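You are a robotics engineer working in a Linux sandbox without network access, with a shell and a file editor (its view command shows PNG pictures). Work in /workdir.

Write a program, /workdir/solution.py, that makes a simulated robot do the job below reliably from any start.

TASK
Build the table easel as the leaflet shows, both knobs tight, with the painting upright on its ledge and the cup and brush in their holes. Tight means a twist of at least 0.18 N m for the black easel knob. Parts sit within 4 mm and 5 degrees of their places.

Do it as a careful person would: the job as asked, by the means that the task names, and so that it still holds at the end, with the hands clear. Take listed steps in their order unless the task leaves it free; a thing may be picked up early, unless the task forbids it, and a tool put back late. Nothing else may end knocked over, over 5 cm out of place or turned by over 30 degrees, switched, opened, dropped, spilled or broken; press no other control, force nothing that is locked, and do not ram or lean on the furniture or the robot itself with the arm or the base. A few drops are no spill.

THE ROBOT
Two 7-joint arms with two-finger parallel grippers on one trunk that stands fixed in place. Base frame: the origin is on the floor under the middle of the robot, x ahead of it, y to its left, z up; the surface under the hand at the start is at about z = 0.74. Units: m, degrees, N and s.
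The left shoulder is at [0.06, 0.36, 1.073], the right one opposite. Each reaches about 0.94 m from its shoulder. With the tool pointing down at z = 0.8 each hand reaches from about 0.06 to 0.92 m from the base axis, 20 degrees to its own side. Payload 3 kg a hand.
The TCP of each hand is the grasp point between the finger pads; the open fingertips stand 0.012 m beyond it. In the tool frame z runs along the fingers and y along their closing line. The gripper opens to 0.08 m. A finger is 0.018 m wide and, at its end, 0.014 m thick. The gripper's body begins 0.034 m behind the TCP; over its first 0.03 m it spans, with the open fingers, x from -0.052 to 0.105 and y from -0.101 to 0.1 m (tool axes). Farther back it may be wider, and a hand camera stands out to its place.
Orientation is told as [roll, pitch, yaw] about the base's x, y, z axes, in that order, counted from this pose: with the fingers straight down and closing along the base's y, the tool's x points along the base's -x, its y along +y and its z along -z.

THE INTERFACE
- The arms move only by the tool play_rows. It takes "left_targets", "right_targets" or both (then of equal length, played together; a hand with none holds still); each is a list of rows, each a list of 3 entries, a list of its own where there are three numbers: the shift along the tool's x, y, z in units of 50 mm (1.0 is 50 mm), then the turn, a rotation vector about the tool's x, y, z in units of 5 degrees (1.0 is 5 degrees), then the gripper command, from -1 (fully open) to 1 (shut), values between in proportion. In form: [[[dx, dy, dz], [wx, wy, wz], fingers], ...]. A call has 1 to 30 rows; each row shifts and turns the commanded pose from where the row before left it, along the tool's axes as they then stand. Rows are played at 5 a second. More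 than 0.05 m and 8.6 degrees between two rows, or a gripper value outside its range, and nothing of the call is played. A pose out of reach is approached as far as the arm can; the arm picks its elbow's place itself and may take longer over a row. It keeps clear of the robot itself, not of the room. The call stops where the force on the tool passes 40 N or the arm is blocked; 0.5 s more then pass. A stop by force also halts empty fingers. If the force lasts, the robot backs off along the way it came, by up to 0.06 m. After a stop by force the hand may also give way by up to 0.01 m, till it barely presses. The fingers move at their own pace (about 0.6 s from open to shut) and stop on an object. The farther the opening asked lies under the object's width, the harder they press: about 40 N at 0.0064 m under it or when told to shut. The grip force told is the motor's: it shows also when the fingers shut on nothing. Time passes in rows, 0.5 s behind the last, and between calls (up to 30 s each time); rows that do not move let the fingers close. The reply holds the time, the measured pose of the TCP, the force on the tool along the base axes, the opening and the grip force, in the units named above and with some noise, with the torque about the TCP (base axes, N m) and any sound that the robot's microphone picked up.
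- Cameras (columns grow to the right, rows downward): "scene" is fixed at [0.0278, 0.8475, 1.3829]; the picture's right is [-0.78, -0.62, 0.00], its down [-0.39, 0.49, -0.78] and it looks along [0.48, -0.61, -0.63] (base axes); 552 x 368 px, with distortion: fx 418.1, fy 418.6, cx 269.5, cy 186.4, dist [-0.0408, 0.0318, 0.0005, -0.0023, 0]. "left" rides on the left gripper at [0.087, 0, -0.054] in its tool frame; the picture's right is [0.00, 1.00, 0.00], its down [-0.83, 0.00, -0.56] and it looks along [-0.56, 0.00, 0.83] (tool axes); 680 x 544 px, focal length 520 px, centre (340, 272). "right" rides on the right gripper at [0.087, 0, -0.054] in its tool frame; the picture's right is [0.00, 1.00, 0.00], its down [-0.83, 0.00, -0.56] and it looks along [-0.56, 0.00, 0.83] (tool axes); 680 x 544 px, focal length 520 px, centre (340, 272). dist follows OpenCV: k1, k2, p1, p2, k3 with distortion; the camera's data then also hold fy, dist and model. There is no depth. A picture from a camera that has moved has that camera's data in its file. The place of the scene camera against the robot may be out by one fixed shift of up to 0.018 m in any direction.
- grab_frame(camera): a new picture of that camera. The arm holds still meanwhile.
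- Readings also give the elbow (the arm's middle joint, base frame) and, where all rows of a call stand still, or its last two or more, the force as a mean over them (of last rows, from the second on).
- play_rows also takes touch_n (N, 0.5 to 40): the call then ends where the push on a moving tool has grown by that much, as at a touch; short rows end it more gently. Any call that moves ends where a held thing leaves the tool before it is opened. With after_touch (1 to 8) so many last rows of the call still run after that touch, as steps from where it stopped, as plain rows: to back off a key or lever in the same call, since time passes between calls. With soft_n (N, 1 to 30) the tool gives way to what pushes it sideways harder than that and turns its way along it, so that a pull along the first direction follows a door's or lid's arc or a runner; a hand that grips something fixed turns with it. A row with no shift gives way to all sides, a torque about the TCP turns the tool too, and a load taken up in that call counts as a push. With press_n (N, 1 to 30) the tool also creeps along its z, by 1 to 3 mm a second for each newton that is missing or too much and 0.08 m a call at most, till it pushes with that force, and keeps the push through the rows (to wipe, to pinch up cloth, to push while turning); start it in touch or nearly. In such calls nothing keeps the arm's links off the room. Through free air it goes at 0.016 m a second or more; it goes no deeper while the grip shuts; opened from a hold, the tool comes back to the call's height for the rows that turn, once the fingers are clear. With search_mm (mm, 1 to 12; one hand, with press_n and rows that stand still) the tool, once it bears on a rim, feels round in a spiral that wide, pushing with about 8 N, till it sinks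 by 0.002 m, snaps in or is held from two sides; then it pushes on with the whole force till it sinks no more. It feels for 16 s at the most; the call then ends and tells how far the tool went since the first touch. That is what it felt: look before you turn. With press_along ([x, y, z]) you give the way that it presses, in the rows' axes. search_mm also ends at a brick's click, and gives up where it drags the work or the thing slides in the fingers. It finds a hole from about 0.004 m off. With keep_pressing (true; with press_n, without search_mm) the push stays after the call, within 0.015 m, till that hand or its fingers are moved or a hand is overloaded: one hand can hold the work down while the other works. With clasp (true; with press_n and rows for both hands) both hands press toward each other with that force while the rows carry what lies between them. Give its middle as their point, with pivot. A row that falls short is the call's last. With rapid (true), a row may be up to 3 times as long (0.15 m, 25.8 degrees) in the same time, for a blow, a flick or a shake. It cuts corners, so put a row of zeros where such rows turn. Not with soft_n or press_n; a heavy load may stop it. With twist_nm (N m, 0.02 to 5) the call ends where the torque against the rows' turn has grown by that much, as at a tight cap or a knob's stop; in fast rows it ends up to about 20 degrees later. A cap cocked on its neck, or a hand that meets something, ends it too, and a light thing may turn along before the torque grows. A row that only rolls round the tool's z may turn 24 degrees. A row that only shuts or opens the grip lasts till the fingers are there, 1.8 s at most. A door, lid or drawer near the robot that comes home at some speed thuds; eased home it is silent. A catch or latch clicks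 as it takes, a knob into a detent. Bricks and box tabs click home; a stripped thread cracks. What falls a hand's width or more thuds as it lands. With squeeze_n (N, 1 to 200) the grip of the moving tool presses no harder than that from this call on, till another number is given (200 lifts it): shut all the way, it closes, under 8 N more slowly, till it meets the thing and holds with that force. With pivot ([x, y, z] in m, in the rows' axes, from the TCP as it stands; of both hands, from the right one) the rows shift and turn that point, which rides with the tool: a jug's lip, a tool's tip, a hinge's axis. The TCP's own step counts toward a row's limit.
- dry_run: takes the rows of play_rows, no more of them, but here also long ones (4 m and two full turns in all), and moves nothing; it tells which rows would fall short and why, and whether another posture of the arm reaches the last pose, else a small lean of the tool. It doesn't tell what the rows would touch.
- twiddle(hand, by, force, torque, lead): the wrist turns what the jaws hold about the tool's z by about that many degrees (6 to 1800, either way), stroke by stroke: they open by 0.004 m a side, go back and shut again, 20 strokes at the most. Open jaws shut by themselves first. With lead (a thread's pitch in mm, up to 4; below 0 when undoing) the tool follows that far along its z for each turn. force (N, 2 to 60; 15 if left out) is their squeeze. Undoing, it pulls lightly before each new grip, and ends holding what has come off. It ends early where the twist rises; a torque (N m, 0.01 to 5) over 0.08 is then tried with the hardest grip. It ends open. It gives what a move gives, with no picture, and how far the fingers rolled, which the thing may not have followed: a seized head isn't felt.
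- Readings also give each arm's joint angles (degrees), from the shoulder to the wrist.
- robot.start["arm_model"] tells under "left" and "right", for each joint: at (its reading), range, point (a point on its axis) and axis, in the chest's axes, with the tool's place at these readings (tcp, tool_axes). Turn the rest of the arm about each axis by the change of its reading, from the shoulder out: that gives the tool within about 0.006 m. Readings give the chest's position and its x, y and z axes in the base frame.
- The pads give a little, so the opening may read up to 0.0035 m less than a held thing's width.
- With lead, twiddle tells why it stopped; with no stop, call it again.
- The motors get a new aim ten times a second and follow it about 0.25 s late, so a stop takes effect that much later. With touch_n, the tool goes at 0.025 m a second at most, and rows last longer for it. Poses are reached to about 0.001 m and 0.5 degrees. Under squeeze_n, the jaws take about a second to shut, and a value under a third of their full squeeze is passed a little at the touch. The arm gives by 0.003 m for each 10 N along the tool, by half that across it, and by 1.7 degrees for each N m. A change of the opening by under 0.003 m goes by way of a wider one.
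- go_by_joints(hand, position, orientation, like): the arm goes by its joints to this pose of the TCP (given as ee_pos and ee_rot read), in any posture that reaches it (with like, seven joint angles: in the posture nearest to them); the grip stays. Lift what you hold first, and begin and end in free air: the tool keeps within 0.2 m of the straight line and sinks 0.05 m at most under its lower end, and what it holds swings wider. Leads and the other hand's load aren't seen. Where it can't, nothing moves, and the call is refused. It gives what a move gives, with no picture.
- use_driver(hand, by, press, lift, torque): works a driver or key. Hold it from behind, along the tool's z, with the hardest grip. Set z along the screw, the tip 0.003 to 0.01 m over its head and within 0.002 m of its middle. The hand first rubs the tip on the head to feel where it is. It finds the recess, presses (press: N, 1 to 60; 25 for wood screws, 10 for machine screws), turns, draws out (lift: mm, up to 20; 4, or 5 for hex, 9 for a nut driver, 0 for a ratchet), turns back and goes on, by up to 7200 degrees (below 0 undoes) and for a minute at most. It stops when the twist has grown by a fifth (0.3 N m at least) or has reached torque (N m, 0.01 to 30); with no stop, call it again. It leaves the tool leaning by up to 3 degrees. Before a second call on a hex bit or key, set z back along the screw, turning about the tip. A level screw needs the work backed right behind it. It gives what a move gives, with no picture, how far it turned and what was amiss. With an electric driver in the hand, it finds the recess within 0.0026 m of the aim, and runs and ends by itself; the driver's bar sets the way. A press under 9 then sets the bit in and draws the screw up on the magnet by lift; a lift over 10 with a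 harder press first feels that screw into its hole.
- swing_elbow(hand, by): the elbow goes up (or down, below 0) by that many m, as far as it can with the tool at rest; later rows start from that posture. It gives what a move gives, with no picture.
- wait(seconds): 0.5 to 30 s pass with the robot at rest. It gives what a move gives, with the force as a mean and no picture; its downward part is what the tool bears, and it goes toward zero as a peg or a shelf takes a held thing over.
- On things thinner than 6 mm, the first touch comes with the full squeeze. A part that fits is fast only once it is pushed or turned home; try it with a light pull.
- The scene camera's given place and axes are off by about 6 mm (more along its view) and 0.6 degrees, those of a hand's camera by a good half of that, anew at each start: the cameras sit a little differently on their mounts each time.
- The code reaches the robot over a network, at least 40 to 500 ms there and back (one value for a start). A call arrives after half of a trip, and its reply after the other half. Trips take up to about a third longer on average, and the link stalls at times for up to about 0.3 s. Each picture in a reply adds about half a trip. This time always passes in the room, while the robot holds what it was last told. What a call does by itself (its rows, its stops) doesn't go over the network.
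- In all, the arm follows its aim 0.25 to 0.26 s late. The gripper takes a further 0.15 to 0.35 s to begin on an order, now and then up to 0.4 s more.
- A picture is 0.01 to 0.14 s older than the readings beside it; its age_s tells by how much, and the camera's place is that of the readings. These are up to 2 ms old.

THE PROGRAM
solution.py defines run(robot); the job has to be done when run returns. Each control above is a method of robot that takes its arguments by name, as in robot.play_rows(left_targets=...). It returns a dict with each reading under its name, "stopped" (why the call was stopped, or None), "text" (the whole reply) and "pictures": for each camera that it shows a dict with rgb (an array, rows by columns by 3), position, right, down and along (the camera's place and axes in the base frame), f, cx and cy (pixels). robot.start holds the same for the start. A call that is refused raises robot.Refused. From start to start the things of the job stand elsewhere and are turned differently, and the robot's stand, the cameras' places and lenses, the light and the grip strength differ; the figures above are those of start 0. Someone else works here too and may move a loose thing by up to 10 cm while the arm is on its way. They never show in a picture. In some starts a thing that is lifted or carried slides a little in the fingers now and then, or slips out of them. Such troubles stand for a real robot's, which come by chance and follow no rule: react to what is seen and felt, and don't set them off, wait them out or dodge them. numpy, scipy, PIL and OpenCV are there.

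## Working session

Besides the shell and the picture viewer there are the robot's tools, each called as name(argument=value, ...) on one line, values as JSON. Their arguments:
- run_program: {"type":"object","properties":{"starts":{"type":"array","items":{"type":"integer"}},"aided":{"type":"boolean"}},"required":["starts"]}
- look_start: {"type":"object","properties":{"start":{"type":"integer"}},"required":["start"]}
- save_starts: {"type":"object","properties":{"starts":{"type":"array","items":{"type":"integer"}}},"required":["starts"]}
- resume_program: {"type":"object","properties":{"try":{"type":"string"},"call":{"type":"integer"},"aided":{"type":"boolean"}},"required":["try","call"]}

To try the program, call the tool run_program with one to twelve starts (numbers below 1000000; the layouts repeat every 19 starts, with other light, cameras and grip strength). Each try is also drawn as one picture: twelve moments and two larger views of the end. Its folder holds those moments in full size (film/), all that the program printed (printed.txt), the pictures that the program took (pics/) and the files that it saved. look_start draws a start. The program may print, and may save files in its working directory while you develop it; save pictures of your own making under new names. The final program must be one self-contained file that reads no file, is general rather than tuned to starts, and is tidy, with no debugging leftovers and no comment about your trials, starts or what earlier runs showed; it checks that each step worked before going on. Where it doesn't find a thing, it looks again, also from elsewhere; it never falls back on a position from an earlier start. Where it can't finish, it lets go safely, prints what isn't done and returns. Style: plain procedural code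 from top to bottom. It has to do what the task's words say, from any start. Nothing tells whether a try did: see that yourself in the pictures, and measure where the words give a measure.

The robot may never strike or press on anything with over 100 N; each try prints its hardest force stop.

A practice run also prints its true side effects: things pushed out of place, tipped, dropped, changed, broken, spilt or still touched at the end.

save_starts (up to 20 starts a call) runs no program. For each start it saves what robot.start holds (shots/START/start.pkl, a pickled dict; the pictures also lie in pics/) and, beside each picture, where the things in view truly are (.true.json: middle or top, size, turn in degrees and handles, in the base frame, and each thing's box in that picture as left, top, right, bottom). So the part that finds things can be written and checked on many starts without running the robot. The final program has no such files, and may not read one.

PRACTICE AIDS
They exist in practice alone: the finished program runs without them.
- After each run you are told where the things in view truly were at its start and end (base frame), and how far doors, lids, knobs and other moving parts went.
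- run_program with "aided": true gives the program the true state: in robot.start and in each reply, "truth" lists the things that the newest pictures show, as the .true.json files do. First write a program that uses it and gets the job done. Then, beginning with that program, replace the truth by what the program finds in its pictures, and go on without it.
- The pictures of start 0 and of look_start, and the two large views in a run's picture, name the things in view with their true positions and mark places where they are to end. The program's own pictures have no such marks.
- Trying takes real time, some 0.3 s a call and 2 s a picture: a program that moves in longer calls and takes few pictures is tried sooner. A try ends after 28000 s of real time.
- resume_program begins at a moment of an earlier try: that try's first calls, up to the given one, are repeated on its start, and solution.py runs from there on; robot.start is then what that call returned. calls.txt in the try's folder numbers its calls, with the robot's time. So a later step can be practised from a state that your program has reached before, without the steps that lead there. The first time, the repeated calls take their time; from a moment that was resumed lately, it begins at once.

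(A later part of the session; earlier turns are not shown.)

```bash
cd /workdir && cat src/60_plan.py
```

```text
# ---------------------------------------------------------------- choosing how to hold a part

def grips(points, width, tilts, closing=Y, approach=-Z, cost=0.0, sink=0):
    """Ways to hold a part: tool poses in its frame, tilted about the closing line, with the camera on either side.
    Sink is how much deeper (mm) the fingers should go where there is room."""
    found = []
    for point, tilt, side in itertools.product(points, tilts, (1, -1)):
        along = turn(closing, tilt) @ approach
        axes = np.column_stack([np.cross(side * closing, along), side * closing, along])
        found.append({"tool": frame_mm(*point, axes), "width": width * MM, "cost": cost, "sink": sink * MM})
    return found


def both_ways(*tilts):
    return sorted({sign * tilt for tilt in tilts for sign in (1, -1)})


def low_grips(point, width, tilts, closing, approach):
    """Ways to hold a part that has fallen over, with the fingers' lowest corners at a point."""
    heights = 12 * np.cos(np.radians(tilts)) + 9 * np.abs(np.sin(np.radians(tilts)))
    return [grip for tilt, height in zip(tilts, heights) for grip in grips([point - height * approach], width, [tilt], closing, approach, 1.0, 3)]


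def bar_grips(middle, axis, places, sides):
    """Ways to hold a bar anywhere along it; sides are the approach, the width across it and how far (mm) past the middle the fingers go."""
    return [grip for place in places for approach, width, past in sides
            for grip in low_grips(middle + place * axis + past * approach, width, both_ways(0, 20, 40), np.cross(axis, approach), approach)]


GRIPS = {
    "upright": [grip for closing, width in ((Y, 24), (X, 20)) for sign in (1, -1) for z, tilts in ((178, (35, 42, 50, 60)), (105, (90,)))
                for out in (0, 4, 8) for grip in grips([z * Z + sign * out * np.cross(closing, Z)], width, sign * np.array(tilts), closing, cost=out / 16)]
    + grips([(0, 0, 190)], 24, [0]) + grips([(0, 0, 190)], 20, [0], X),
    "brace": grips([(0, 14, 24), (0, 20, 19), (0, 26, 17)], 10, both_ways(0, 10, 20, 27, 34, 41, 48, 55, 62), X)
    + grips([(0, 33, 17)], 10, [-24, -29, -34], X, cost=0.2) + grips([(0, 40, 16.5)], 10, [-17, -21, -25], X, cost=0.6)
    + grips([(0, 46, 16)], 10, [-11, -15], X, cost=1.5)
    + [grip for sign in (1, -1) for grip in low_grips((-3.8 * sign, 22.5, 5), 45, -sign * np.array([0, 22, 30, 38, 45]), Y, -sign * X)
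       + low_grips((-3.8 * sign, 10, 9.5), 47, [-20, 0, 20], Z, -sign * X)],
    "peg": [grip for tilt, x, z in ((0, 8.7, -12), (10, 9.6, -14.2), (20, 10, -16.6), (28, 9.9, -18.7), (36, 9.5, -20.8), (45, 8.9, -23.1))
            for grip in grips([(x, 0, z)], 14, [tilt], approach=-X, cost=tilt / 60)] + low_grips((-5.8, 0, -6), 14, [-30, -45], Y, -X),
    "ledge": grips([(0, -43, 26.5)], 6, [0], cost=1.0) + grips([(x, -12.5, 18) for x in both_ways(0, 6, 12, 18)], 67, both_ways(0, 15, 25, 32)),
    "slat": grips([(x, 0, z) for x in both_ways(0, 5, 10, 15) for z in (33, 39)], 6, both_ways(0, 12, 20, 26, 32))
    + [grip for sign in (1, -1) for grip in grips([(sign * x, 0, 36) for x in (50, 57, 64, 71)], 6, sign * np.array([13, 20, 28, 36]), cost=1.0)]
    + [grip for x in both_ways(15, 40, 65) for grip in low_grips((x, -1.8, 19.5), 39, -np.sign(x) * np.array([0, 20, 30, 42]), Z, -Y)]
    + [grip for sign in (1, -1) for x, tilt in ((68, 18), (72, 16), (75, 13.5), (77, 12)) for grip in grips([(sign * x, 0, 38)], 6, [sign * tilt], cost=1.3)],
    "rail": grips([(x, 0, 15) for x in both_ways(0, 20)], 28, both_ways(0, 15)) + grips([(0, 0, 18)], 28, [0], cost=1.0)
    + [grip for sign in (1, -1) for grip in grips([(sign * x, 0, 15.5) for x in (15, 40, 62)], 28, sign * np.array([15, 30, 45]), cost=0.6)]
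    + [grip for x in both_ways(30) for grip in low_grips((x, -2, 6), 12, -np.sign(x) * np.array([0, 30, 45]), Z, -Y)],
    "knob": grips([(0, 0, 15)], 27, [0]) + grips([(0, 0, 18)], 27, [0], cost=0.7) + grips([(0, 0, 17)], 27, both_ways(15, 25, 35, 42, 50, 57), cost=1.0)
    + low_grips((-11.3, 0, 17), 27, [-30, -38, -45], Y, -X) + low_grips((-11.3, 0, -2.2), 27, [38, 45, 60], Y, -X)
    + low_grips((-11.3, 0, 8.7), 27, [0], Y, -X) + low_grips((0, 0, 12), 27, [0], Y, Z),
    "painting": grips([(0, 0, 152), (0, 0, 153.5)], 4, [0]) + grips([(0, 0, 154)], 4, both_ways(15), cost=0.3) + grips([(0, 0, 155)], 4, both_ways(28), cost=0.6)
    + [grip for sign in (1, -1) for grip in grips([(sign * 42, 0, 149)], 4, sign * np.array([0, 25, 45]), cost=2.0)],
    "brush": grips([(0, 0, 124)], 8, both_ways(0, 12)) + grips([(0, 0, 100)], 8, both_ways(45, 55), cost=0.5)
    + low_grips((-3, 0, 85), 8, [0, -25, -35, -45], Y, -X) + low_grips((-3, 0, 30), 8, [0, 25], Y, -X) + low_grips((-3, 0, 125), 8, [0, -25], Y, -X),
    "cup": grips([(0, 0, z) for z in (27, 32)], 40, both_ways(0, 10, 20, 30, 40))
    + low_grips((-10, 0, 29), 40, [-35, -45], Y, -X) + low_grips((-10, 0, 5), 40, [35, 45], Y, -X),
}
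# For a part that lies where the usual grips do not reach.
SPARE_GRIPS = {
    "upright": bar_grips(0 * Z, Z, range(12, 198, 22), [(sign * way, width, 2) for sign in (1, -1) for way, width in ((X, 24), (Y, 20))]),
    "slat": bar_grips(19.5 * Z, X, both_ways(0, 26, 52, 72, 79), [(-Y, 39, 1), (-Z, 6, -8)]),
    "rail": bar_grips(6 * Z, X, both_ways(0, 25, 50, 72, 95), [(-Z, 28, 1), (Z, 28, 1), (-Y, 12, -2)]),
    "ledge": bar_grips(17 * Y + 34 * Z, X, both_ways(0, 30, 55), [(-Z, 8, 12)]),
    "brush": bar_grips(0 * Z, Z, range(8, 140, 16), [(-X, 8, 2)]),
}
# Shut fingers with the edge of their tips on a peg's head.
PEG_PUSHES = [grip for tilt in (16, 22, 30, 38, 46, 55) for grip in grips([(-2, 0, -22) - turn(Y, tilt) @ (-12, 0, 9)], 0, [tilt], approach=-X)]
# Shut fingers with their tips on a point.
PRESSES = low_grips(np.zeros(3), 0, [0, 25, 45], Y, -Z)
RELAY_COST = 2.5
TOP_HEAVY = ("brush", "painting")
# How far above the table a part that is being turned over may be let go, where the leaning hand can get no lower.
DROPS = {"brace": 0.024, "knob": 0.024, "cup": 0.012, "peg": 0.024}
SPINS = {"slat": 2, "rail": 2, "peg": 48, "knob": 24, "brush": 24, "cup": 24}


def usable_grips(kind, known=GRIPS):
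    """The grips at which the part itself leaves the palm free."""
    skin = SHAPES[kind]["skin"]
    return [grip for grip in known.get(kind, []) if min(depth_in(piece, apply(inverse(grip["tool"]), skin)).min() for piece in PALM) > 3 * MM]


def tilt_cost(poses):
    tilt = np.degrees(np.arccos(np.clip(-poses[..., 2, 2], -1, 1)))
    return np.where(tilt < 80, (tilt / 50) ** 2, np.inf)


def lowest_of(pieces, poses):
    return poses[..., 2, 3] + (poses[..., 2, :3] @ np.vstack([piece["corners"] for piece in pieces]).T).min(-1)


def room_cost(room):
    return np.where(room > 0.5 * MM, 3 * (1 - np.minimum(room, 0.012) / 0.012) ** 2, np.inf)


def spins_of(kind, pose):
    """The poses that are the same for a symmetric part."""
    count = SPINS.get(kind, 1)
    return np.array([pose @ frame(rotation=turn(Z, 360 * k / count)) for k in range(count)])


def stations(kind, pose, choices, bodies, out, gapes, length=0.05, drop=0.0, skew=None):
    """For each hand and grip, the cheapest way to hold a part that is at a pose and to leave along out.
    With a skew (degrees) the fingers close level and that much askew, and turn the part as they shut.

    Gives rows of (cost, tool pose, opening, height above the pose at which the hand has to stop).
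    """
    spins = spins_of(kind, pose)
    levels = np.r_[np.arange(0, drop + MM, 0.006), np.arange(drop + 0.02, length - MM, 0.03), length]
    stops = np.count_nonzero(levels < drop + MM)
    best = {hand: [(np.inf, None, 0, 0)] * len(choices) for hand in HANDS}
    owners, tools, costs = [], [], []
    for index, grip in enumerate(choices):
        poses = spins @ grip["tool"]
        poses = poses[np.isfinite(tilt_cost(poses)) & (lowest_of(PALM, poses) + drop > state["table"])]
        if skew is not None:
            poses = poses[np.abs(poses[:, 2, 1]) < 0.3]
            for one in poses:
                one[:3, :3] = turn(Z, skew) @ align(one[:3, 1], unit(one[:3, 1] * (1, 1, 0))) @ one[:3, :3]
        if len(poses):
            path = np.repeat(poses[:, None], len(levels), 1)
            path[..., :3, 3] += levels[:, None] * out
            flat = path.reshape(-1, 4, 4)
            widths = [min(grip["width"] + gape, 0.08) for gape in gapes]
            palm = room_cost(palm_room(flat, bodies))
            cost = np.array([palm + room_cost(4 * finger_room(flat, width, bodies, 0.003)) + 0.4 * k for k, width in enumerate(widths)])
            cost = np.maximum.accumulate(cost.reshape(len(widths), len(poses), -1)[..., ::-1], axis=2)[..., ::-1][..., :stops]
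            cost = cost + tilt_cost(poses)[:, None] + 60 * levels[:stops] + (levels[:stops] > 0)
            for k in np.nonzero(np.isfinite(cost.min((0, 2))))[0]:
                gape, stop = np.unravel_index(cost[:, k].argmin(), cost[:, k].shape)
                owners.append((index, poses[k], widths[gape], levels[stop]))
                tools.append([path[k, stop], *[shifted(path[k, -1], rise * Z) for rise in (0, 0.09)]])
                costs.append(cost[gape, k, stop])
    for hand in HANDS if owners else ():
        total = costs + room_cost(arm_room(hand, np.vstack(tools), bodies, spine_parked(other(hand))).reshape(-1, 3).min(1))
        for cost, (index, *how) in zip(total, owners):
            if cost < best[hand][index][0]:
                best[hand][index] = (cost, *how)
    return best


def attitudes_of(kind):
    """The attitudes in which a part stays when it is set down."""
    return [RESTS[kind][0]["rotation"]] * (kind not in TOP_HEAVY) + FALLEN[kind]


def levelled(pose):
    """A part's attitude with its most nearly vertical axis set straight."""
    axis = pose[:3, np.abs(pose[2, :3]).argmax()]
    return align(axis * np.sign(axis[2]), Z) @ pose[:3, :3]


def set_level(name, pose):
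    middle = SHAPES[kind_of(name)]["middle"]
    return frame(apply(pose, middle), levelled(pose)) @ frame(-middle)


def ground_heights(name, aside):
    """A map of the heights on which a part could rest; endless where it may not. Aside means well away from the base."""
    heights = np.where(state["top"] > 0, state["table"], np.inf)
    base = state["poses"]["base"]
    for kind, pose in parts_now([name]):
        for piece in SHAPES[kind]["solids"]:
            corners = apply(pose, piece["corners"])
            covered = outline_mask(to_cells(corners), heights.shape) > 0
            heights[covered] = np.maximum(heights[covered], corners[:, 2].max() if kind == "base" or "tray" in kind else np.inf)
    for x, y, radius in HOLES:
        heights[outline_mask(to_cells(apply(base, np.column_stack([circle(radius, 12) + (x, y), np.zeros(12)]) * MM)), heights.shape) > 0] -= 0.01
    if aside:
        heights[outline_mask(to_cells(apply(base, box(-215, 215, -185, 185, 0, 1)["corners"])), heights.shape) > 0] = np.inf
    return heights


def resting_spots(name, attitude, aside=False):
    """Poses in which a part can be set down for a new grip: on the base, on a tray or on the table."""
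    model = SHAPES[kind_of(name)]
    foot = frame(-attitude @ model["middle"] * (1, 1, 0) - (model["corners"] @ attitude[2]).min() * Z, attitude)
    axes = pivot_of(kind_of(name), foot)[:3, :3]
    skin = apply(foot, model["skin"]) @ axes
    sole = skin[skin[:, 2] < 0.5 * MM]
    half = np.maximum(np.abs(sole[:, :2]).max(0), 3 * MM)
    span = [np.linspace(-reach, reach, int(reach / 0.002) + 2) for reach in np.abs(skin[:, :2]).max(0) + 0.008]
    patch = np.array(list(itertools.product(*span, [0])))
    quarters = [(patch[:, :2] * signs > 0.4 * half).all(1) & (np.abs(patch[:, :2]) <= half + 2 * MM).all(1)
                for signs in itertools.product((-1, 1), repeat=2)]
    grid = np.array([(x, y, 0) for x in np.arange(0.32, 0.78, 0.02) for y in np.arange(-0.35, 0.65, 0.02)])
    heights, bodies = ground_heights(name, aside), bodies_of(parts_now([name]))
    yaws = [0] if SPINS.get(kind_of(name), 1) > 2 and abs(attitude[2, 2]) > 0.9 else range(0, 360, 30)
    levels = []
    for yaw in yaws:
        cells = np.round(to_cells(grid[:, None] + patch @ (turn(Z, yaw) @ axes).T)).astype(int)
        under = heights[cells[..., 1], cells[..., 0]]
        touching = under >= under.max(1, keepdims=True) - 0.5 * MM
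        steady = np.all([touching[:, quarter].any(1) for quarter in quarters], axis=0) if half[0] > 0.09 else touching.all(1)
        levels.append(np.where(steady, under.max(1), np.inf))
    levels = np.array(levels).T
    merit = distances(bodies, grid + (state["table"] + 0.13) * Z, 0.12) + 0.04 * np.isfinite(levels).mean(1)
    merit -= 0.2 * np.linalg.norm(grid[:, :2] - (0.45, state["poses"]["base"][1, 3] - 0.05), axis=1)
    merit += np.minimum(inland(grid), 0.11)
    chosen, spots = [], []
    for index in np.argsort(-merit):
        if len(spots) < 60 and np.isfinite(levels[index]).any() and all(np.linalg.norm(grid[index] - grid[k]) > 0.07 for k in chosen):
            chosen.append(index)
            spots += [frame(grid[index] + level * Z, turn(Z, yaw)) @ foot for yaw, level in zip(yaws, levels[index]) if np.isfinite(level)]
    return spots


def end_stations(goal, choices, base=None, parts=None):
    """The stations at a part's place, as things stand or with the base at another pose among other parts."""
    if base is None:
        base, parts = state["poses"]["base"], parts_now([name for name, _ in state["held"].values()])
    place = PLACES[goal]
    return stations(kind_of(goal), base @ place["pose"], choices, bodies_of(parts), -base[:3, :3] @ place["way"], [0.012, 0.007],
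                    place["entry"] - place["hover"] @ place["way"], place["drop"])


def peg_stations(seat, parts):
    """The stations from which shut fingers push a peg home."""
    return stations("peg", seat, PEG_PUSHES, bodies_of(parts), -seat[:3, 2], [0], 0.022)


def grip_now(hand):
    return {"tool": inverse(state["held"][hand][1]), "width": state["bite"][hand] + 0.5 * MM, "cost": 0.0}


def costs_of(found):
    return np.array([[row[0] for row in found[hand]] for hand in HANDS])


def ease_in(kind, choices, attitude):
    """What each grip costs on a part that rests in an attitude on an open table: to set it down so, and to take it up."""
    poses = spins_of(kind, frame(rotation=attitude))[:, None] @ np.array([grip["tool"] for grip in choices])
    palm, tips = [lowest_of(body, poses) - lowest_of(SHAPES[kind]["solids"], frame(rotation=attitude)) for body in (PALM, FINGER[:1])]
    costs = tilt_cost(poses) + 3 * (palm < 6 * MM)
    return [np.where((palm + drop > 6 * MM) & (tips + drop > 0), costs, np.inf).min(0) for drop in (DROPS.get(kind, 0), 0)]


def costs_to_go(kind, choices, end_costs):
    """For each hand and grip, what it costs from there to the part's place, with as many new grips as it takes."""
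    for down, up in [ease_in(kind, choices, attitude) for attitude in attitudes_of(kind)] * 3:
        end_costs = np.minimum(end_costs, down + 3 * RELAY_COST + (up + end_costs).min())
< truncated lines 245-248 >
...(ease, start_costs, end_costs):
    """The least that a way with one more grip could cost."""
    return RELAY_COST + (start_costs + ease[0]).min() + (end_costs + ease[1]).min()


def relays(name, attitude, choices, starts, end_costs, breadth, aside=False):
    """Ways to set a part down in an attitude, for a new grip, as options of plan."""
    kind, bodies = kind_of(name), bodies_of(parts_now([name]))
    start_costs, ease = costs_of(starts) + [grip["cost"] for grip in choices], ease_in(kind, choices, attitude)
    old, new = [sorted({k for costs in both + row for k in np.argsort(costs)[:breadth] if np.isfinite(costs[k])})
                for both, row in zip((start_costs, end_costs), ease)]
    drop, options = DROPS.get(kind, 0) * (not np.isfinite(start_costs + ease[1]).any()), []
    for spot in resting_spots(name, attitude, aside) if old and new else []:
        down = stations(kind, spot, [choices[k] for k in old], bodies, Z, [0.024], drop=drop)
        total = start_costs[:, old] + costs_of(down)
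        if np.isfinite(total).any():
            onward = costs_of(stations(kind, spot, [choices[k] for k in new], bodies, Z, [0.024])) + end_costs[:, new]
            side, k = np.unravel_index(total.argmin(), total.shape)
            hand = HANDS[side]
            options.append((RELAY_COST + total.min() + onward.min(), name, hand, choices[old[k]], starts[hand][old[k]], down[hand][k], spot))
            if min(option[0] for option in options) < hope_of(ease, start_costs, end_costs) + len(options) / 25 + 0.5:
                break
    return options


def start_stations(name, choices, parts=None):
    return stations(kind_of(name), state["poses"][name], choices, bodies_of(parts or parts_now([name])), Z, [0.024, 0.012])


def cramped_stations(name, choices):
    """Stations for a part that no usual grip reaches: with the fingers less open, closing level, or askew."""
    kind, pose, bodies = kind_of(name), state["poses"][name], bodies_of(parts_now([name]))
    pose = shifted(pose, Z * np.clip(-distances(bodies, apply(pose, SHAPES[kind]["skin"]), 0.01).min(), 0, 2 * MM))
    for skew, gapes in ((0, [0.024, 0.014, 0.007]), (None, [0.007]), (20, [0.024, 0.014]), (-20, [0.024, 0.014])):
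        found = stations(kind, pose, choices, bodies, Z, gapes, skew=skew)
        if np.isfinite(costs_of(found)).any():
            break
    return found


def likeness(name, attitude, pose):
    """The cosine of the angle by which a part at a pose has to be tipped to rest in an attitude."""
    return (spins_of(kind_of(name), frame(rotation=attitude))[:, 2, :3] @ pose[2, :3]).max()


def rescues(name):
    """Ways to take a part by a spare grip, only to lay it out in the open, as options of plan."""
    choices = usable_grips(kind_of(name), SPARE_GRIPS)
    if not choices:
        return []
    attitude = max(attitudes_of(kind_of(name)), key=lambda attitude: likeness(name, attitude, state["poses"][name]))
    return relays(name, attitude, choices, cramped_stations(name, choices), np.zeros((2, len(choices))), 16)


def plan_aside(names):
    """Like plan, for a part that is only to be laid out of the way."""
    name, choices = names[0], usable_grips(kind_of(names[0]))
    options = relays(name, levelled(state["poses"][name]), choices, start_stations(name, choices), np.zeros((2, len(choices))), 8, aside=True)
    return min(options + [(np.inf, name, HANDS[0], None, None, None, None)], key=lambda option: option[0])


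def plan(names, goal):
    """Chooses which of the parts to take, with which hand and grip, and whether to set it down on the way.
    A slat that lies flat is taken by its edges and has no station at its place, since it goes to the other hand first.

    Gives the cost, the part, the hand, the grip, the stations at both ends, and the spot to set it down or None.
    """
    kind, choices = kind_of(goal), usable_grips(kind_of(goal))
    ends = end_stations(goal, choices)
    end_costs = costs_of(ends) + [grip["cost"] if kind != "knob" or grip["tool"][2, 2] < -0.99 else np.inf for grip in choices]
    if kind == "slat":
        end_costs = np.minimum(end_costs, [7 - 40 * abs(grip["tool"][0, 3]) if grip["sink"] else np.inf for grip in choices])
    starts = {name: start_stations(name, choices) for name in names}
    if not any(np.isfinite(costs_of(found)).any() for found in starts.values()):
        starts = {name: cramped_stations(name, choices) for name in names}
    DBG["ends"], DBG["starts"], DBG["choices"] = ends, starts, choices  #DBG
    options = []
    for name in names:
        total = costs_of(starts[name]) + end_costs
        side, k = np.unravel_index(total.argmin(), total.shape)
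        options.append((total.min(), name, HANDS[side], choices[k], starts[name][HANDS[side]][k], ends[HANDS[side]][k], None))
    name = min(names, key=lambda name: costs_of(starts[name]).min())
    lying, to_go = levelled(state["poses"][name]), costs_to_go(kind, choices, end_costs)
    hope = lambda attitude: hope_of(ease_in(kind, choices, attitude), costs_of(starts[name]), to_go)
    steady = any(likeness(name, attitude, lying) > 0.99 for attitude in attitudes_of(kind))
    rounds = [(lying, 5, 0)] if steady and hope(lying) < 12 else []
    for attitude, breadth, fair in rounds + [(attitude, 16, 9) for attitude in sorted(attitudes_of(kind), key=hope)]:
        if min(option[0] for option in options) > max(fair, hope(attitude) + 3 * (fair > 0)):
            options += relays(name, attitude, choices, starts[name], to_go, breadth)
    for name in names:
        if not np.isfinite(min(option[0] for option in options)):
            options += rescues(name)
    return min(options, key=lambda option: option[0])


def drawn_back(poses, by):
    return poses @ frame(-by * Z)


def meetings(hand, goal):
    """Ways to pass a slat that a hand holds by its edges: that hand's pose, the other hand's grip,
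    and the turn that makes the edge which it takes the top."""
    taker, name, choices = other(hand), state["held"][hand][0], [grip for grip in usable_grips("slat") if not grip["sink"]]
    costs = np.minimum(costs_of(end_stations(goal, choices))[HANDS.index(taker)], 6) + [grip["cost"] for grip in choices]
    offers = list(itertools.product((np.eye(4), frame_mm(0, 0, 39, turn(X, 180))), choices))
    takes = np.array([state["held"][hand][1] @ side @ grip["tool"] for side, grip in offers])
    skin, bodies = np.vstack([PALM_SKIN, finger_points(0.03)]), bodies_of(parts_now([name]))
    room = np.min([distances(hand_bodies(drawn_back(tool(hand), leaving), 0.055), carried(drawn_back(tool(hand) @ takes, coming), skin), 0.04, False).min(1)
                   for leaving, coming in ((0, 0), (0, 0.04), (0.04, 0))], axis=0)
    costs = np.tile(costs, 2) - 60 * room + 100 * (room < 0.018) + 100 * (np.linalg.norm(takes[:, :3, 3], axis=1) < 0.075)
    spots = list(itertools.product((0.42, 0.5, 0.58), (-0.15, 0, 0.15), state["table"] + np.array([0.16, 0.26, 0.36])))
    for k in [k for k in np.argsort(costs)[:6] if costs[k] < 50]:
        attitude = align(unit(Z + takes[k, :3, 2]), -Z)
        poses = np.array([frame(spot, turn(Z, spin) @ attitude) for spot in spots for spin in range(0, 360, 15)])
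        poses = poses[poses[:, 1, 2] * (1 if hand == "left" else -1) < -0.3]
        room = np.min([np.minimum(palm_room(drawn_back(tools, by), bodies), arm_room(arm, drawn_back(tools, by), bodies, spine_parked(other(arm))))
                       for arm, tools in ((hand, poses), (taker, poses @ takes[k])) for by in (0, 0.17)], axis=0)
        best = np.argmax(room - 0.01 * poses[:, 2, 3])
        if room[best] > 3 * MM:
            yield poses[best], *offers[k][::-1]


def free_run(name, bodies, way, most, clear, inset):
    """How far a part can slide along a way, keeping clear of bodies and of the table's edge."""
    model, pose, shifts = SHAPES[kind_of(name)], state["poses"][name], np.arange(0, most + MM, 0.005)[:, None, None] * way
    room = distances(bodies, apply(pose, model["skin"]) + shifts, 0.01, False)
    shore = inland(apply(pose, 0.8 * model["corners"] + 0.2 * model["middle"]) + shifts).min(1)
    blocked = (room < np.minimum(room[0] - MM, clear)).any(1) | (shore < min(inset, shore[0]))
    return 0.005 * (np.r_[blocked, True].argmax() - 1)


def drags(name):
    """Ways to draw a part into the open under shut fingertips: the cost, the hand, its pose on the part, and the shift.
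    Left out are what must not topple and the open cup, in which the fingers would stick."""
    kind, pose, bodies = kind_of(name), state["poses"][name], bodies_of(parts_now([name]))
    skin, pivot, choices = apply(pose, SHAPES[kind]["skin"]), pivot_of(kind, pose), usable_grips(kind)
    if np.ptp(skin[:, 2]) > 0.037 and kind in ("slat", "painting") or kind == "cup" and pose[2, 2] > 0.7:
        return
    length = np.ptp(skin @ pivot[:3, 0])
    spots = [apply(pivot, share * length * X) for share in (0, 0.35, -0.35)[:3 if length > 0.1 else 1]]
    tops = [(*spot[:2], skin[np.linalg.norm((skin - spot)[:, :2], axis=1) < 0.012, 2].max(initial=spot[2])) for spot in spots]
    tools = np.array([frame(top, turn(Z, spin)) @ grip["tool"] for top in tops for spin in range(0, 360, 30) for grip in PRESSES])
    effort = lambda poses: room_cost(np.minimum(4 * finger_room(poses, 0, bodies, 0.003), palm_room(poses, bodies)))
    own = tilt_cost(tools) + 40 * np.linalg.norm(tools[:, :2, 3] - pivot[:2, 3], axis=1) + effort(tools) + effort(frame(0.03 * Z) @ tools)
    tools, own = tools[np.argsort(own)[:30]], np.sort(own)[:30]
    for way in [turn(Z, heading) @ pivot[:3, 0] for heading in range(0, 360, 30)] if np.isfinite(own[0]) else []:
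        run = free_run(name, bodies, way, 0.18, 2 * MM, 0.05)
        for shift in [reach * way for reach in {min(run, 0.05), min(run, 0.1), min(run, 0.14), run} if reach > 0.018]:
            later = costs_of(stations(kind, shifted(pose, shift), choices, bodies, Z, [0.024, 0.014], skew=0)).min()
            merit = min(later, 12) - 40 * distances(bodies, (pivot[:3, 3] + shift + 0.06 * Z)[None], 0.1, False)[0] + 10 * np.linalg.norm(shift)
            costs = own + np.max([effort(frame(share * shift) @ tools) for share in np.linspace(0, 1, 8)], axis=0)
            for hand in HANDS:
                path = np.vstack([frame(by) @ tools for by in (0 * Z, shift, 0.09 * Z)])
                total = costs + room_cost(arm_room(hand, path, bodies, spine_parked(other(hand))).reshape(3, -1).min(0))
                if np.isfinite(total.min()):
                    yield merit + total.min(), hand, tools[total.argmin()], shift


def small_things():
    return [name for name in state["poses"] if kind_of(name) in ("knob", "cup") and name not in state["missing"]]


def built_before(kind, base):
    """The easel on a base, as it stands when the first part of a kind is due."""
    due = itertools.takewhile(lambda goal: kind_of(goal) != kind, PLACES)
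    return [("base", base)] + [(kind_of(goal), base @ PLACES[goal]["pose"]) for goal in due]


def crowded(name):
    """Whether the growing easel would make a part much harder to reach than it is now."""
    kind = kind_of(name)
    choices, easel = usable_grips(kind), built_before(kind, state["poses"]["base"])
    left = [part for part in parts_now([name]) if part[0] not in dict(easel)]
    later = costs_of(start_stations(name, choices, parts=left + easel)).min()
    return later > 2.4 and later > costs_of(start_stations(name, choices)).min() + 1


def awkwardness(base):
    """How awkward the steps close to the table, the braces and the pegs, would be with the base at a pose."""
    rest, costs = parts_now(easel_names() + small_things()), []
    for goal in list(PLACES)[2:6]:
        choices = usable_grips(kind_of(goal))
        costs.append((costs_of(end_stations(goal, choices, base, rest + built_before("brace", base))) + [grip["cost"] for grip in choices]).min())
        if kind_of(goal) == "peg":
            framework = [part for part in built_before("painting", base) if part[0] != "peg"]
            costs[-1] += costs_of(peg_stations(base @ PLACES[goal]["pose"], [part for part in rest if part[0] not in ("slat", "ledge", "rail")] + framework)).min()
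    print(np.round(costs, 1), end=" ") if DBG.get("verbose") else 0  #DBG
    return np.clip(np.array(costs) - 2.5, 0, 10).sum()


def pushes():
    """Straight pushes through the base's middle with both fingers on one edge.

    Gives the hand, its pose at the edge, the shift, and the small things that have to make way.
    """
    base, bodies = state["poses"]["base"], bodies_of(parts_now(easel_names() + small_things()))
    riders = bodies_of(parts_named(set(easel_names()) - {"base"}))
    skin = apply(base, SHAPES["base"]["skin"])
    for (side, half), skew in itertools.product(zip((0, 90, 180, 270), (0.118, 0.088) * 2), (0, 10, -10, 19, -19)):
        way = base[:3, :3] @ turn(Z, side + skew) @ X
        length = free_run("base", bodies, way, 0.085, 7 * MM, 4.5 * CELL)
        edge = base[:3, 3] - way * (half + 0.009) / np.cos(np.radians(skew)) + 0.026 * Z
        for reach in sorted({min(length, 0.03), min(length, 0.045), min(length, 0.065), length}) if length > 0.014 else ():
            options = []
            for hand, spin in itertools.product(HANDS, (0, 180)):
                start = posed(edge, yaw_of(base[:3, 0]) + side + spin)
                poses = np.array([shifted(start, way * along + Z * rise) for along in (-0.008, reach / 2, reach) for rise in (0, 0.06)])
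                room = np.min([finger_room(poses, 0.08, bodies) + 4 * MM, palm_room(poses, bodies + riders),
                               arm_room(hand, poses, bodies + riders, spine_parked(other(hand)))])
                options.append((room, hand, start))
            room, hand, start = max(options, key=lambda option: option[0])
            swept = np.vstack([points + share * reach * way for points in (skin, apply(shifted(start, -0.008 * way), finger_points(0.08))) for share in (0, 0.5, 1)])
            if room > 6 * MM:
                yield hand, start, reach * way, [name for name in small_things() if distances(bodies_of(parts_named([name])), swept, 0.01, False).min() < 5 * MM]


def best_push():
    """The push that makes the most room round the base for the least effort, or None if none is needed."""
    base, tall = state["poses"]["base"], bodies_of(parts_now(easel_names()))
    behind = apply(base, np.array([(x, 130, 130) for x in (-150, 150)]) * MM)
    effort = lambda push: 20 * max(0, np.linalg.norm(push[2]) - 0.045) + 0.7 * len(push[3])
    least, best = awkwardness(base) - 1.2, None
    options = pushes() if least > 0 else []
    for push in sorted(options, key=lambda push: effort(push) - 30 * distances(tall, behind + push[2], 0.1).sum())[:25]:
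        cost = effort(push) + (awkwardness(shifted(base, push[2])) if effort(push) < least else 0)
        if cost < least:
            least, best = cost - 0.3, push
    return best
```

```bash
cd /workdir && cat src/90_run.py; cat dev/t_dr.py; cat dev/t_mc.py
```

```text
# ---------------------------------------------------------------- the job

KIT = FIXTURES + ["ledge", "rail", "upright 1", "upright 2", "slat 1", "slat 2", "slat 3", "painting",
                  "brace 1", "brace 2", "peg 1", "peg 2", "brush", "cup", "knob 1", "knob 2"]


def calibrate(views):
    """Fits the cameras' mounts, and the base, to pictures of the base."""
    for _ in range(2):
        base = state["poses"]["base"]
        base = state["poses"]["base"] = frame((*base[:2, 3], state["table"]), turn(Z, yaw_of(base[:3, 0])))
        move, _ = fit([("base", base)], views, pivot_of("base", base), spread_of([3, 3, 0.01], [0.01, 0.01, 1]),
                         parts_now(["base"]), calibrate=True, search=False)
        state["poses"]["base"] = move @ base
    print("    mounts", *[p6(state["mount"][hand]) for hand in HANDS], p6(state["poses"]["base"]))  #DBG


def survey():
    for hand in HANDS:
        nudge(hand, Z * (1.2 - tool(hand)[2, 3]), 0.045)
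    views = overview()
    state["top"] = table_top(views)
    for name in KIT:
        boxed = kind_of(name) in ("slat", "painting", "brace", "peg", "brush")
        pose, value = search(name, views, apply(state["poses"]["small_tray"], SHAPES["small_tray"]["corners"]) if boxed else None)
        state["poses"][name] = frame((0.55, 0.1, 0)) if pose is None else pose
        print("   ", name, "%.2f" % value, p6(state["poses"][name])) if value < 0.5 else 0  #DBG
        if value < FOUND[kind_of(name)]:
            state["missing"].add(name)
            if name in FIXTURES:
                find(name)
        if name == "base":
            calibrate(views)
    for view in views:
        del view["shares"]
    for hand in HANDS[::-1]:
        park(other(hand))
        spots = viewpoints(hand, apply(state["poses"]["base"], SHAPES["base"]["middle"]), (0.3,), (15, 45))
        seen = [view["tool"] for view in views if view["hand"] == hand]
        while spots and len(seen) < 8:
            _, spot = spots.pop(np.argmax([min(gap(spot, pose)[1] for pose in seen) - 25 * cost for cost, spot in spots]))
            if go(hand, spot):
                seen.append(spot)
                views.append(look(hand))
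    calibrate(views)
    for name in KIT[1:]:
        kind = kind_of(name)
        state["poses"][name], _ = refined(kind, state["poses"][name], views, spread_of(2, [*RESTS[kind][0]["loose"], 1.5]), parts_now([name]))
    print(*["%s %s" % (name, p6(pose)) for name, pose in state["poses"].items()], sep="\n", file=open("survey.txt", "w"))  #DBG


def take(names, planner):
    """Looks closely at the part that a planner chooses and picks it up; returns the hand, its next station and the spot to set it down."""
    _, name, hand, *_ = planner(names)
    park(other(hand))
    look_at(hand, name)
    cost, name, hand, grip, start, end, spot = planner([name])
    if not np.isfinite(cost):
        draw_out(name)
        raise RuntimeError(f"no grip suits the {kind_of(name)}")
    print("  plan %.1f" % cost, name, hand, p6(grip["tool"]), "relay" if spot is not None else "", "drop %.0f" % (end[3] / MM))  #DBG
    park(other(hand))
    pick(hand, name, grip, start)
    return hand, end, spot


def clear_away(name):
    if np.isfinite(plan_aside([name])[0]):
        hand, station, spot = take([name], plan_aside)
        put_down(hand, spot, station)


def make_room():
    """Slides the base where things stand too close to work behind it, and lays aside the parts that the easel would shut in."""
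    for _ in range(3):
        push = best_push()
        if push is None:
            break
        print("  push", push[0], push[2] / MM, push[3])  #DBG
        for name in push[3]:
            clear_away(name)
        push_base(*push[:3])
    for name in ["ledge", "rail"] + small_things():
        if name not in state["missing"] and crowded(name):
            clear_away(name)


def fetch(goal):
    """Takes up a part for a place, in a grip that suits the place; returns the hand and its station there."""
    kind = kind_of(goal)
    for _ in range(5):
        for hand, (name, _) in list(state["held"].items()):
            if kind_of(name) == kind == "slat" and opening(hand) > 0.02:
                hand_over(hand, goal)
                hand = other(hand)
            station = end_stations(goal, [grip_now(hand)])[hand][0]
            if kind_of(name) == kind and np.isfinite(station[0]):
                return hand, station
            set_aside(hand)
        names = [name for name in state["poses"] if kind_of(name) == kind and name not in PLACES and name not in state["missing"]]
        if not names:
            raise RuntimeError(f"no {kind} is to be found")
        hand, station, spot = take(names, lambda some: plan(some, goal))
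        if spot is not None:
            put_down(hand, spot, station)
            checkpoint("relay " + goal)  #DBG
        elif np.isfinite(station[0]):
            return hand, station
    raise RuntimeError(f"no grip takes the {kind} to its place")


def back_off():
    """After a mishap: opens the empty hands a little and takes both out of the way."""
    for hand in set(HANDS) - set(state["held"]):
        set_grip(hand, min(0.08, opening(hand) + 0.01))
    for hand in sorted(HANDS, key=lambda hand: hand in state["held"]) * 2:
        if gap(parked(hand), state["aim"][hand])[0] > 0.01 and not go(hand, parked(hand)):
            nudge(hand, 0.04 * Z, 0.004, touch_n=8)
    for hand in HANDS:
        park(hand)


def try_step(goal, afresh):
    """Puts one part in its place, or checks it if it is there already. Afresh means with a new grip and a new look at the easel."""
    kind = kind_of(goal)
    for hand in list(state["held"]) if afresh or goal == "base" else ():
        set_aside(hand)
    for name in sorted(state["missing"]):
        if kind_of(name) in ("base", kind) or goal == "base":
            find(name)
    if afresh:
        look_over_easel()
    if goal == "base" or afresh and kind in ("upright", "brace", "peg") and "ledge placed" not in state["poses"]:
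        make_room()
    if goal not in state["poses"]:
        state["worker"], station = fetch(goal)
        (fit_knob if kind == "knob" else fit_part)(state["worker"], goal, station)
    elif goal == "base" or kind == "peg" and press_peg(goal):
        return
    check_seat(state["worker"], goal)
    if kind == "knob" and goal not in state["tight"]:
        tighten_again(state["worker"], goal)


def take_step(goal):
    """Does one step, and starts over after a mishap; tells whether it is done."""
    troubles = []
    for attempt in range(9):
        state["margin"] = max(1, 4 - attempt) * MM
        try:
            state["placing"] = None
            try_step(goal, len(troubles) > 1 and troubles[-1] == troubles[-2] and "slipped" not in troubles[-1])
            checkpoint("done " + goal)  #DBG
            state["placing"] = None
            return True
        except (RuntimeError, state["robot"].Refused) as trouble:
            print(f"{goal}: {trouble}")
            checkpoint("trouble")  #DBG
            state["placing"] = None
            troubles.append(str(trouble))
            if troubles[-4:] == [str(trouble)] * 4 or troubles[-2:] == [str(trouble)] * 2 and "to be found" in str(trouble): return False  #DBG
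            if "not go in" not in str(trouble) and "not catch" not in str(trouble):
                back_off()
    return False


def run(robot):
    start_up(robot)
    steps = ["base"]
    for goal in PLACES:
        steps += [goal] + ["peg left", "peg right"] * (kind_of(goal) in ("knob", "cup"))
    steps.append("painting placed")
    try:
        survey()
        checkpoint("survey")  #DBG
        steps[1:3] = sorted(steps[1:3], key=lambda goal: -(state["poses"]["base"] @ PLACES[goal]["pose"])[:2, 3] @ (1, 0.5))
        skipped = []  #DBG
        while steps and (take_step(steps[0]) or kind_of(steps[0]) in ("brace", "slat", "knob", "painting", "brush", "cup") and not dev_skip(steps[0], skipped)):  #DBG
            steps.pop(0)  #DBG
        steps = steps + skipped  #DBG
        while steps and take_step(steps[0]):  #FINAL
            steps.pop(0)
        for hand in list(state["held"]):
            set_aside(hand)
        back_off()
    except (RuntimeError, robot.Refused) as trouble:
        print("Stopped:", trouble)
    print("Not done: " + ", ".join(dict.fromkeys(steps)) if steps else "The easel is built.")
from env import *
run,call,name=sys.argv[1],int(sys.argv[2]),sys.argv[3]
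restore(None,'/workdir/runs/%s/c%04d.pkl'%(run,call))
for n,p in state['poses'].items(): print(n,p6(p).round())
print(state['missing'],state['margin'])
kind, pose, bodies = kind_of(name), state["poses"][name], bodies_of(parts_now([name]))
pivot=pivot_of(kind,pose)
print([round(free_run(name,bodies,turn(Z,h)@pivot[:3,0],0.18,2*MM,0.05)*1000) for h in range(0,360,30)],yaw_of(pivot[:3,0]))
skin=apply(pose,SHAPES[kind]['skin'])
for n,p in state['poses'].items():
    if n!=name:
        d=distances(bodies_of(parts_named([n])),skin,0.1,False).min()
        if d<0.1: print(n,'%.1f'%(d*1000))
from lay import *
def tl(P): return -1 if P is None else np.degrees(np.arccos(np.clip(-P[2,2],-1,1)))
FINE={k:np.vstack([skin_of(p,3*MM if k not in('ledge','painting') else 5*MM) for p in SHAPES[k]['solids']]) for k in FALLEN}
def settle_part(name,xy,R,rng):
    k=kind_of(name); m=SHAPES[k]; com=FINE[k].mean(0); pts=FINE[k]-com; size=np.linalg.norm(pts,axis=1).max()
    bodies=[(p,s) for (kk,_),(p,s) in zip(parts_now([name]),bodies_of(parts_now([name])))]
    def free(C,Rs):
        return distances(bodies,pts@Rs.transpose(0,2,1)+C[:,None],0.002).min(1)>-0.0002
    zs=np.arange(1.15,0.73,-0.002); C=np.array([(*xy,z) for z in zs]); f=np.r_[free(C,np.repeat(R[None],len(zs),0)),False]
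    c=C[max(0,f.argmin()-1)]
    for s in np.r_[np.full(70,0.005),np.geomspace(0.005,0.0004,50)]:
        d=rng.normal(size=(14,6))*s*rng.uniform(0.2,1,(14,1)); d[:,:2]*=0.6
        Rs=Rotation.from_rotvec(d[:,3:]/size*1.5).as_matrix()@R
        low=(pts@R.T)[:,2]; piv=(pts@R.T)[rng.choice(np.nonzero(distances(bodies,pts@R.T+c,0.01)<=max(0.0015,distances(bodies,pts@R.T+c,0.01).min()+1e-4))[0],14)]
        C=c+d[:,:3]; C[:7]=c+piv[:7]-np.einsum('nij,nj->ni',Rs[:7]@R.T,piv[:7])+0.1*d[:7,:3]
        ok=free(C,Rs)&(C[:,2]<c[2]-0.15*np.linalg.norm(C[:,:2]-c[:2],axis=1))
        if ok.any(): j=np.where(ok,C[:,2],9).argmin(); c,R=C[j],Rs[j]
    return frame(c-R@com,R)
def make(i,goal,rng):
    P=setup(i,goal); k=kind_of(goal); state['margin']=3*MM
    P['base']=BASES.get(i,P['base'])
    for g in PLACES:
        if g in P: P[g]=P['base']@PLACES[g]['pose']
    names=[n for n in P if kind_of(n)==k and n not in PLACES]; done=sum(kind_of(g)==k for g in P if g in PLACES)
    for n in names[:done]: del P[n]
    name=names[done]
    for n in small_things():
        if n not in PLACES and n!=name and distances(bodies_of(parts_named(['base'])),apply(P[n],SHAPES[kind_of(n)]['skin']),0.02,False).min()<0.005: P[n]=frame((0.5,-0.55,0.74))
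    a,b=apply(P[name],SHAPES[k]['middle']),(P['base']@PLACES[goal]['pose'])[:3,3]
    xy=(a+(b-a)*rng.uniform(0,1)+rng.normal(size=3)*0.03)[:2]
    R=turn(Z,rng.uniform(0,360))@Rotation.from_rotvec(rng.normal(size=3)*(0.3 if k in('ledge','rail','cup') else 0.7)).as_matrix()@RESTS[k][0]['rotation']
    P[name]=settle_part(name,xy,R,rng)
    for n in names[done+1:]: state['missing'].add(n)
    return name
def recover(name,goal):
    P=state['poses']; out=''
    for leg in range(7):
        c,name,hand,grip,s,e,spot=plan([name],goal)
        if not np.isfinite(c):
            d=min(drags(name),key=lambda d:d[0],default=None)
            if d is None: return out+' FAIL'
            out+=' | drag %.1f %s'%(d[0],(d[3][:2]*1000).round()); P[name]=shifted(P[name],d[3]); continue
        out+=' | %.1f %s%s w%.0f %.1f/t%.0f>%.1f/t%.0f'%(c,hand[0],'*'*any(grip is g for g in SPARE_GRIPS.get(kind_of(name),[])),grip['width']*1000,s[0],tl(s[1]),e[0],tl(e[1]))+' d%.0f'%(e[3]*1e3)*int(e[3]>0)
        if spot is None: return out+' HANDOVER'*(not np.isfinite(e[0]))
        P[name]=spot
    return out+' LOOP FAIL'
PUSH={0:(-9,24),2:(30,-3),3:(-63,15),7:(-63,15),8:(30,3),9:(-37,16),12:(-32,15),13:(-40,20),15:(-65,5),18:(-44,24)}
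BASES={i:shifted(pickle.load(open(f'found{i}.pkl','rb'))[0]['base'],np.r_[d,0]*MM) for i,d in PUSH.items()}
GOALS=[g for g in PLACES if g!='painting placed']
def case(n):
    rng=np.random.default_rng(n); i=int(rng.integers(19)); goal=GOALS[n%len(GOALS)]
    import os
    f='/tmp/mc%d.pkl'%n
    if os.path.exists(f): setup(i); name,state['poses'],state['missing']=pickle.load(open(f,'rb')); state['margin']=3*MM
    else: name=make(i,goal,rng); pickle.dump((name,state['poses'],state['missing']),open(f,'wb'))
    return i,goal,name
if __name__=='__main__':
    ns=range(int(sys.argv[2]),int(sys.argv[3])) if sys.argv[1]=='r' else map(int,sys.argv[1:])
    for n in ns:
        t=time.time(); i,goal,name=case(n); p=state['poses'][name]; t1=time.time()
        print(n,i,goal[:9],(apply(p,SHAPES[kind_of(name)]['middle'])*1000).round().astype(int),p[2,:3].round(1),recover(name,goal),'%.0f+%.0fs'%(t1-t,time.time()-t1),flush=True)
```

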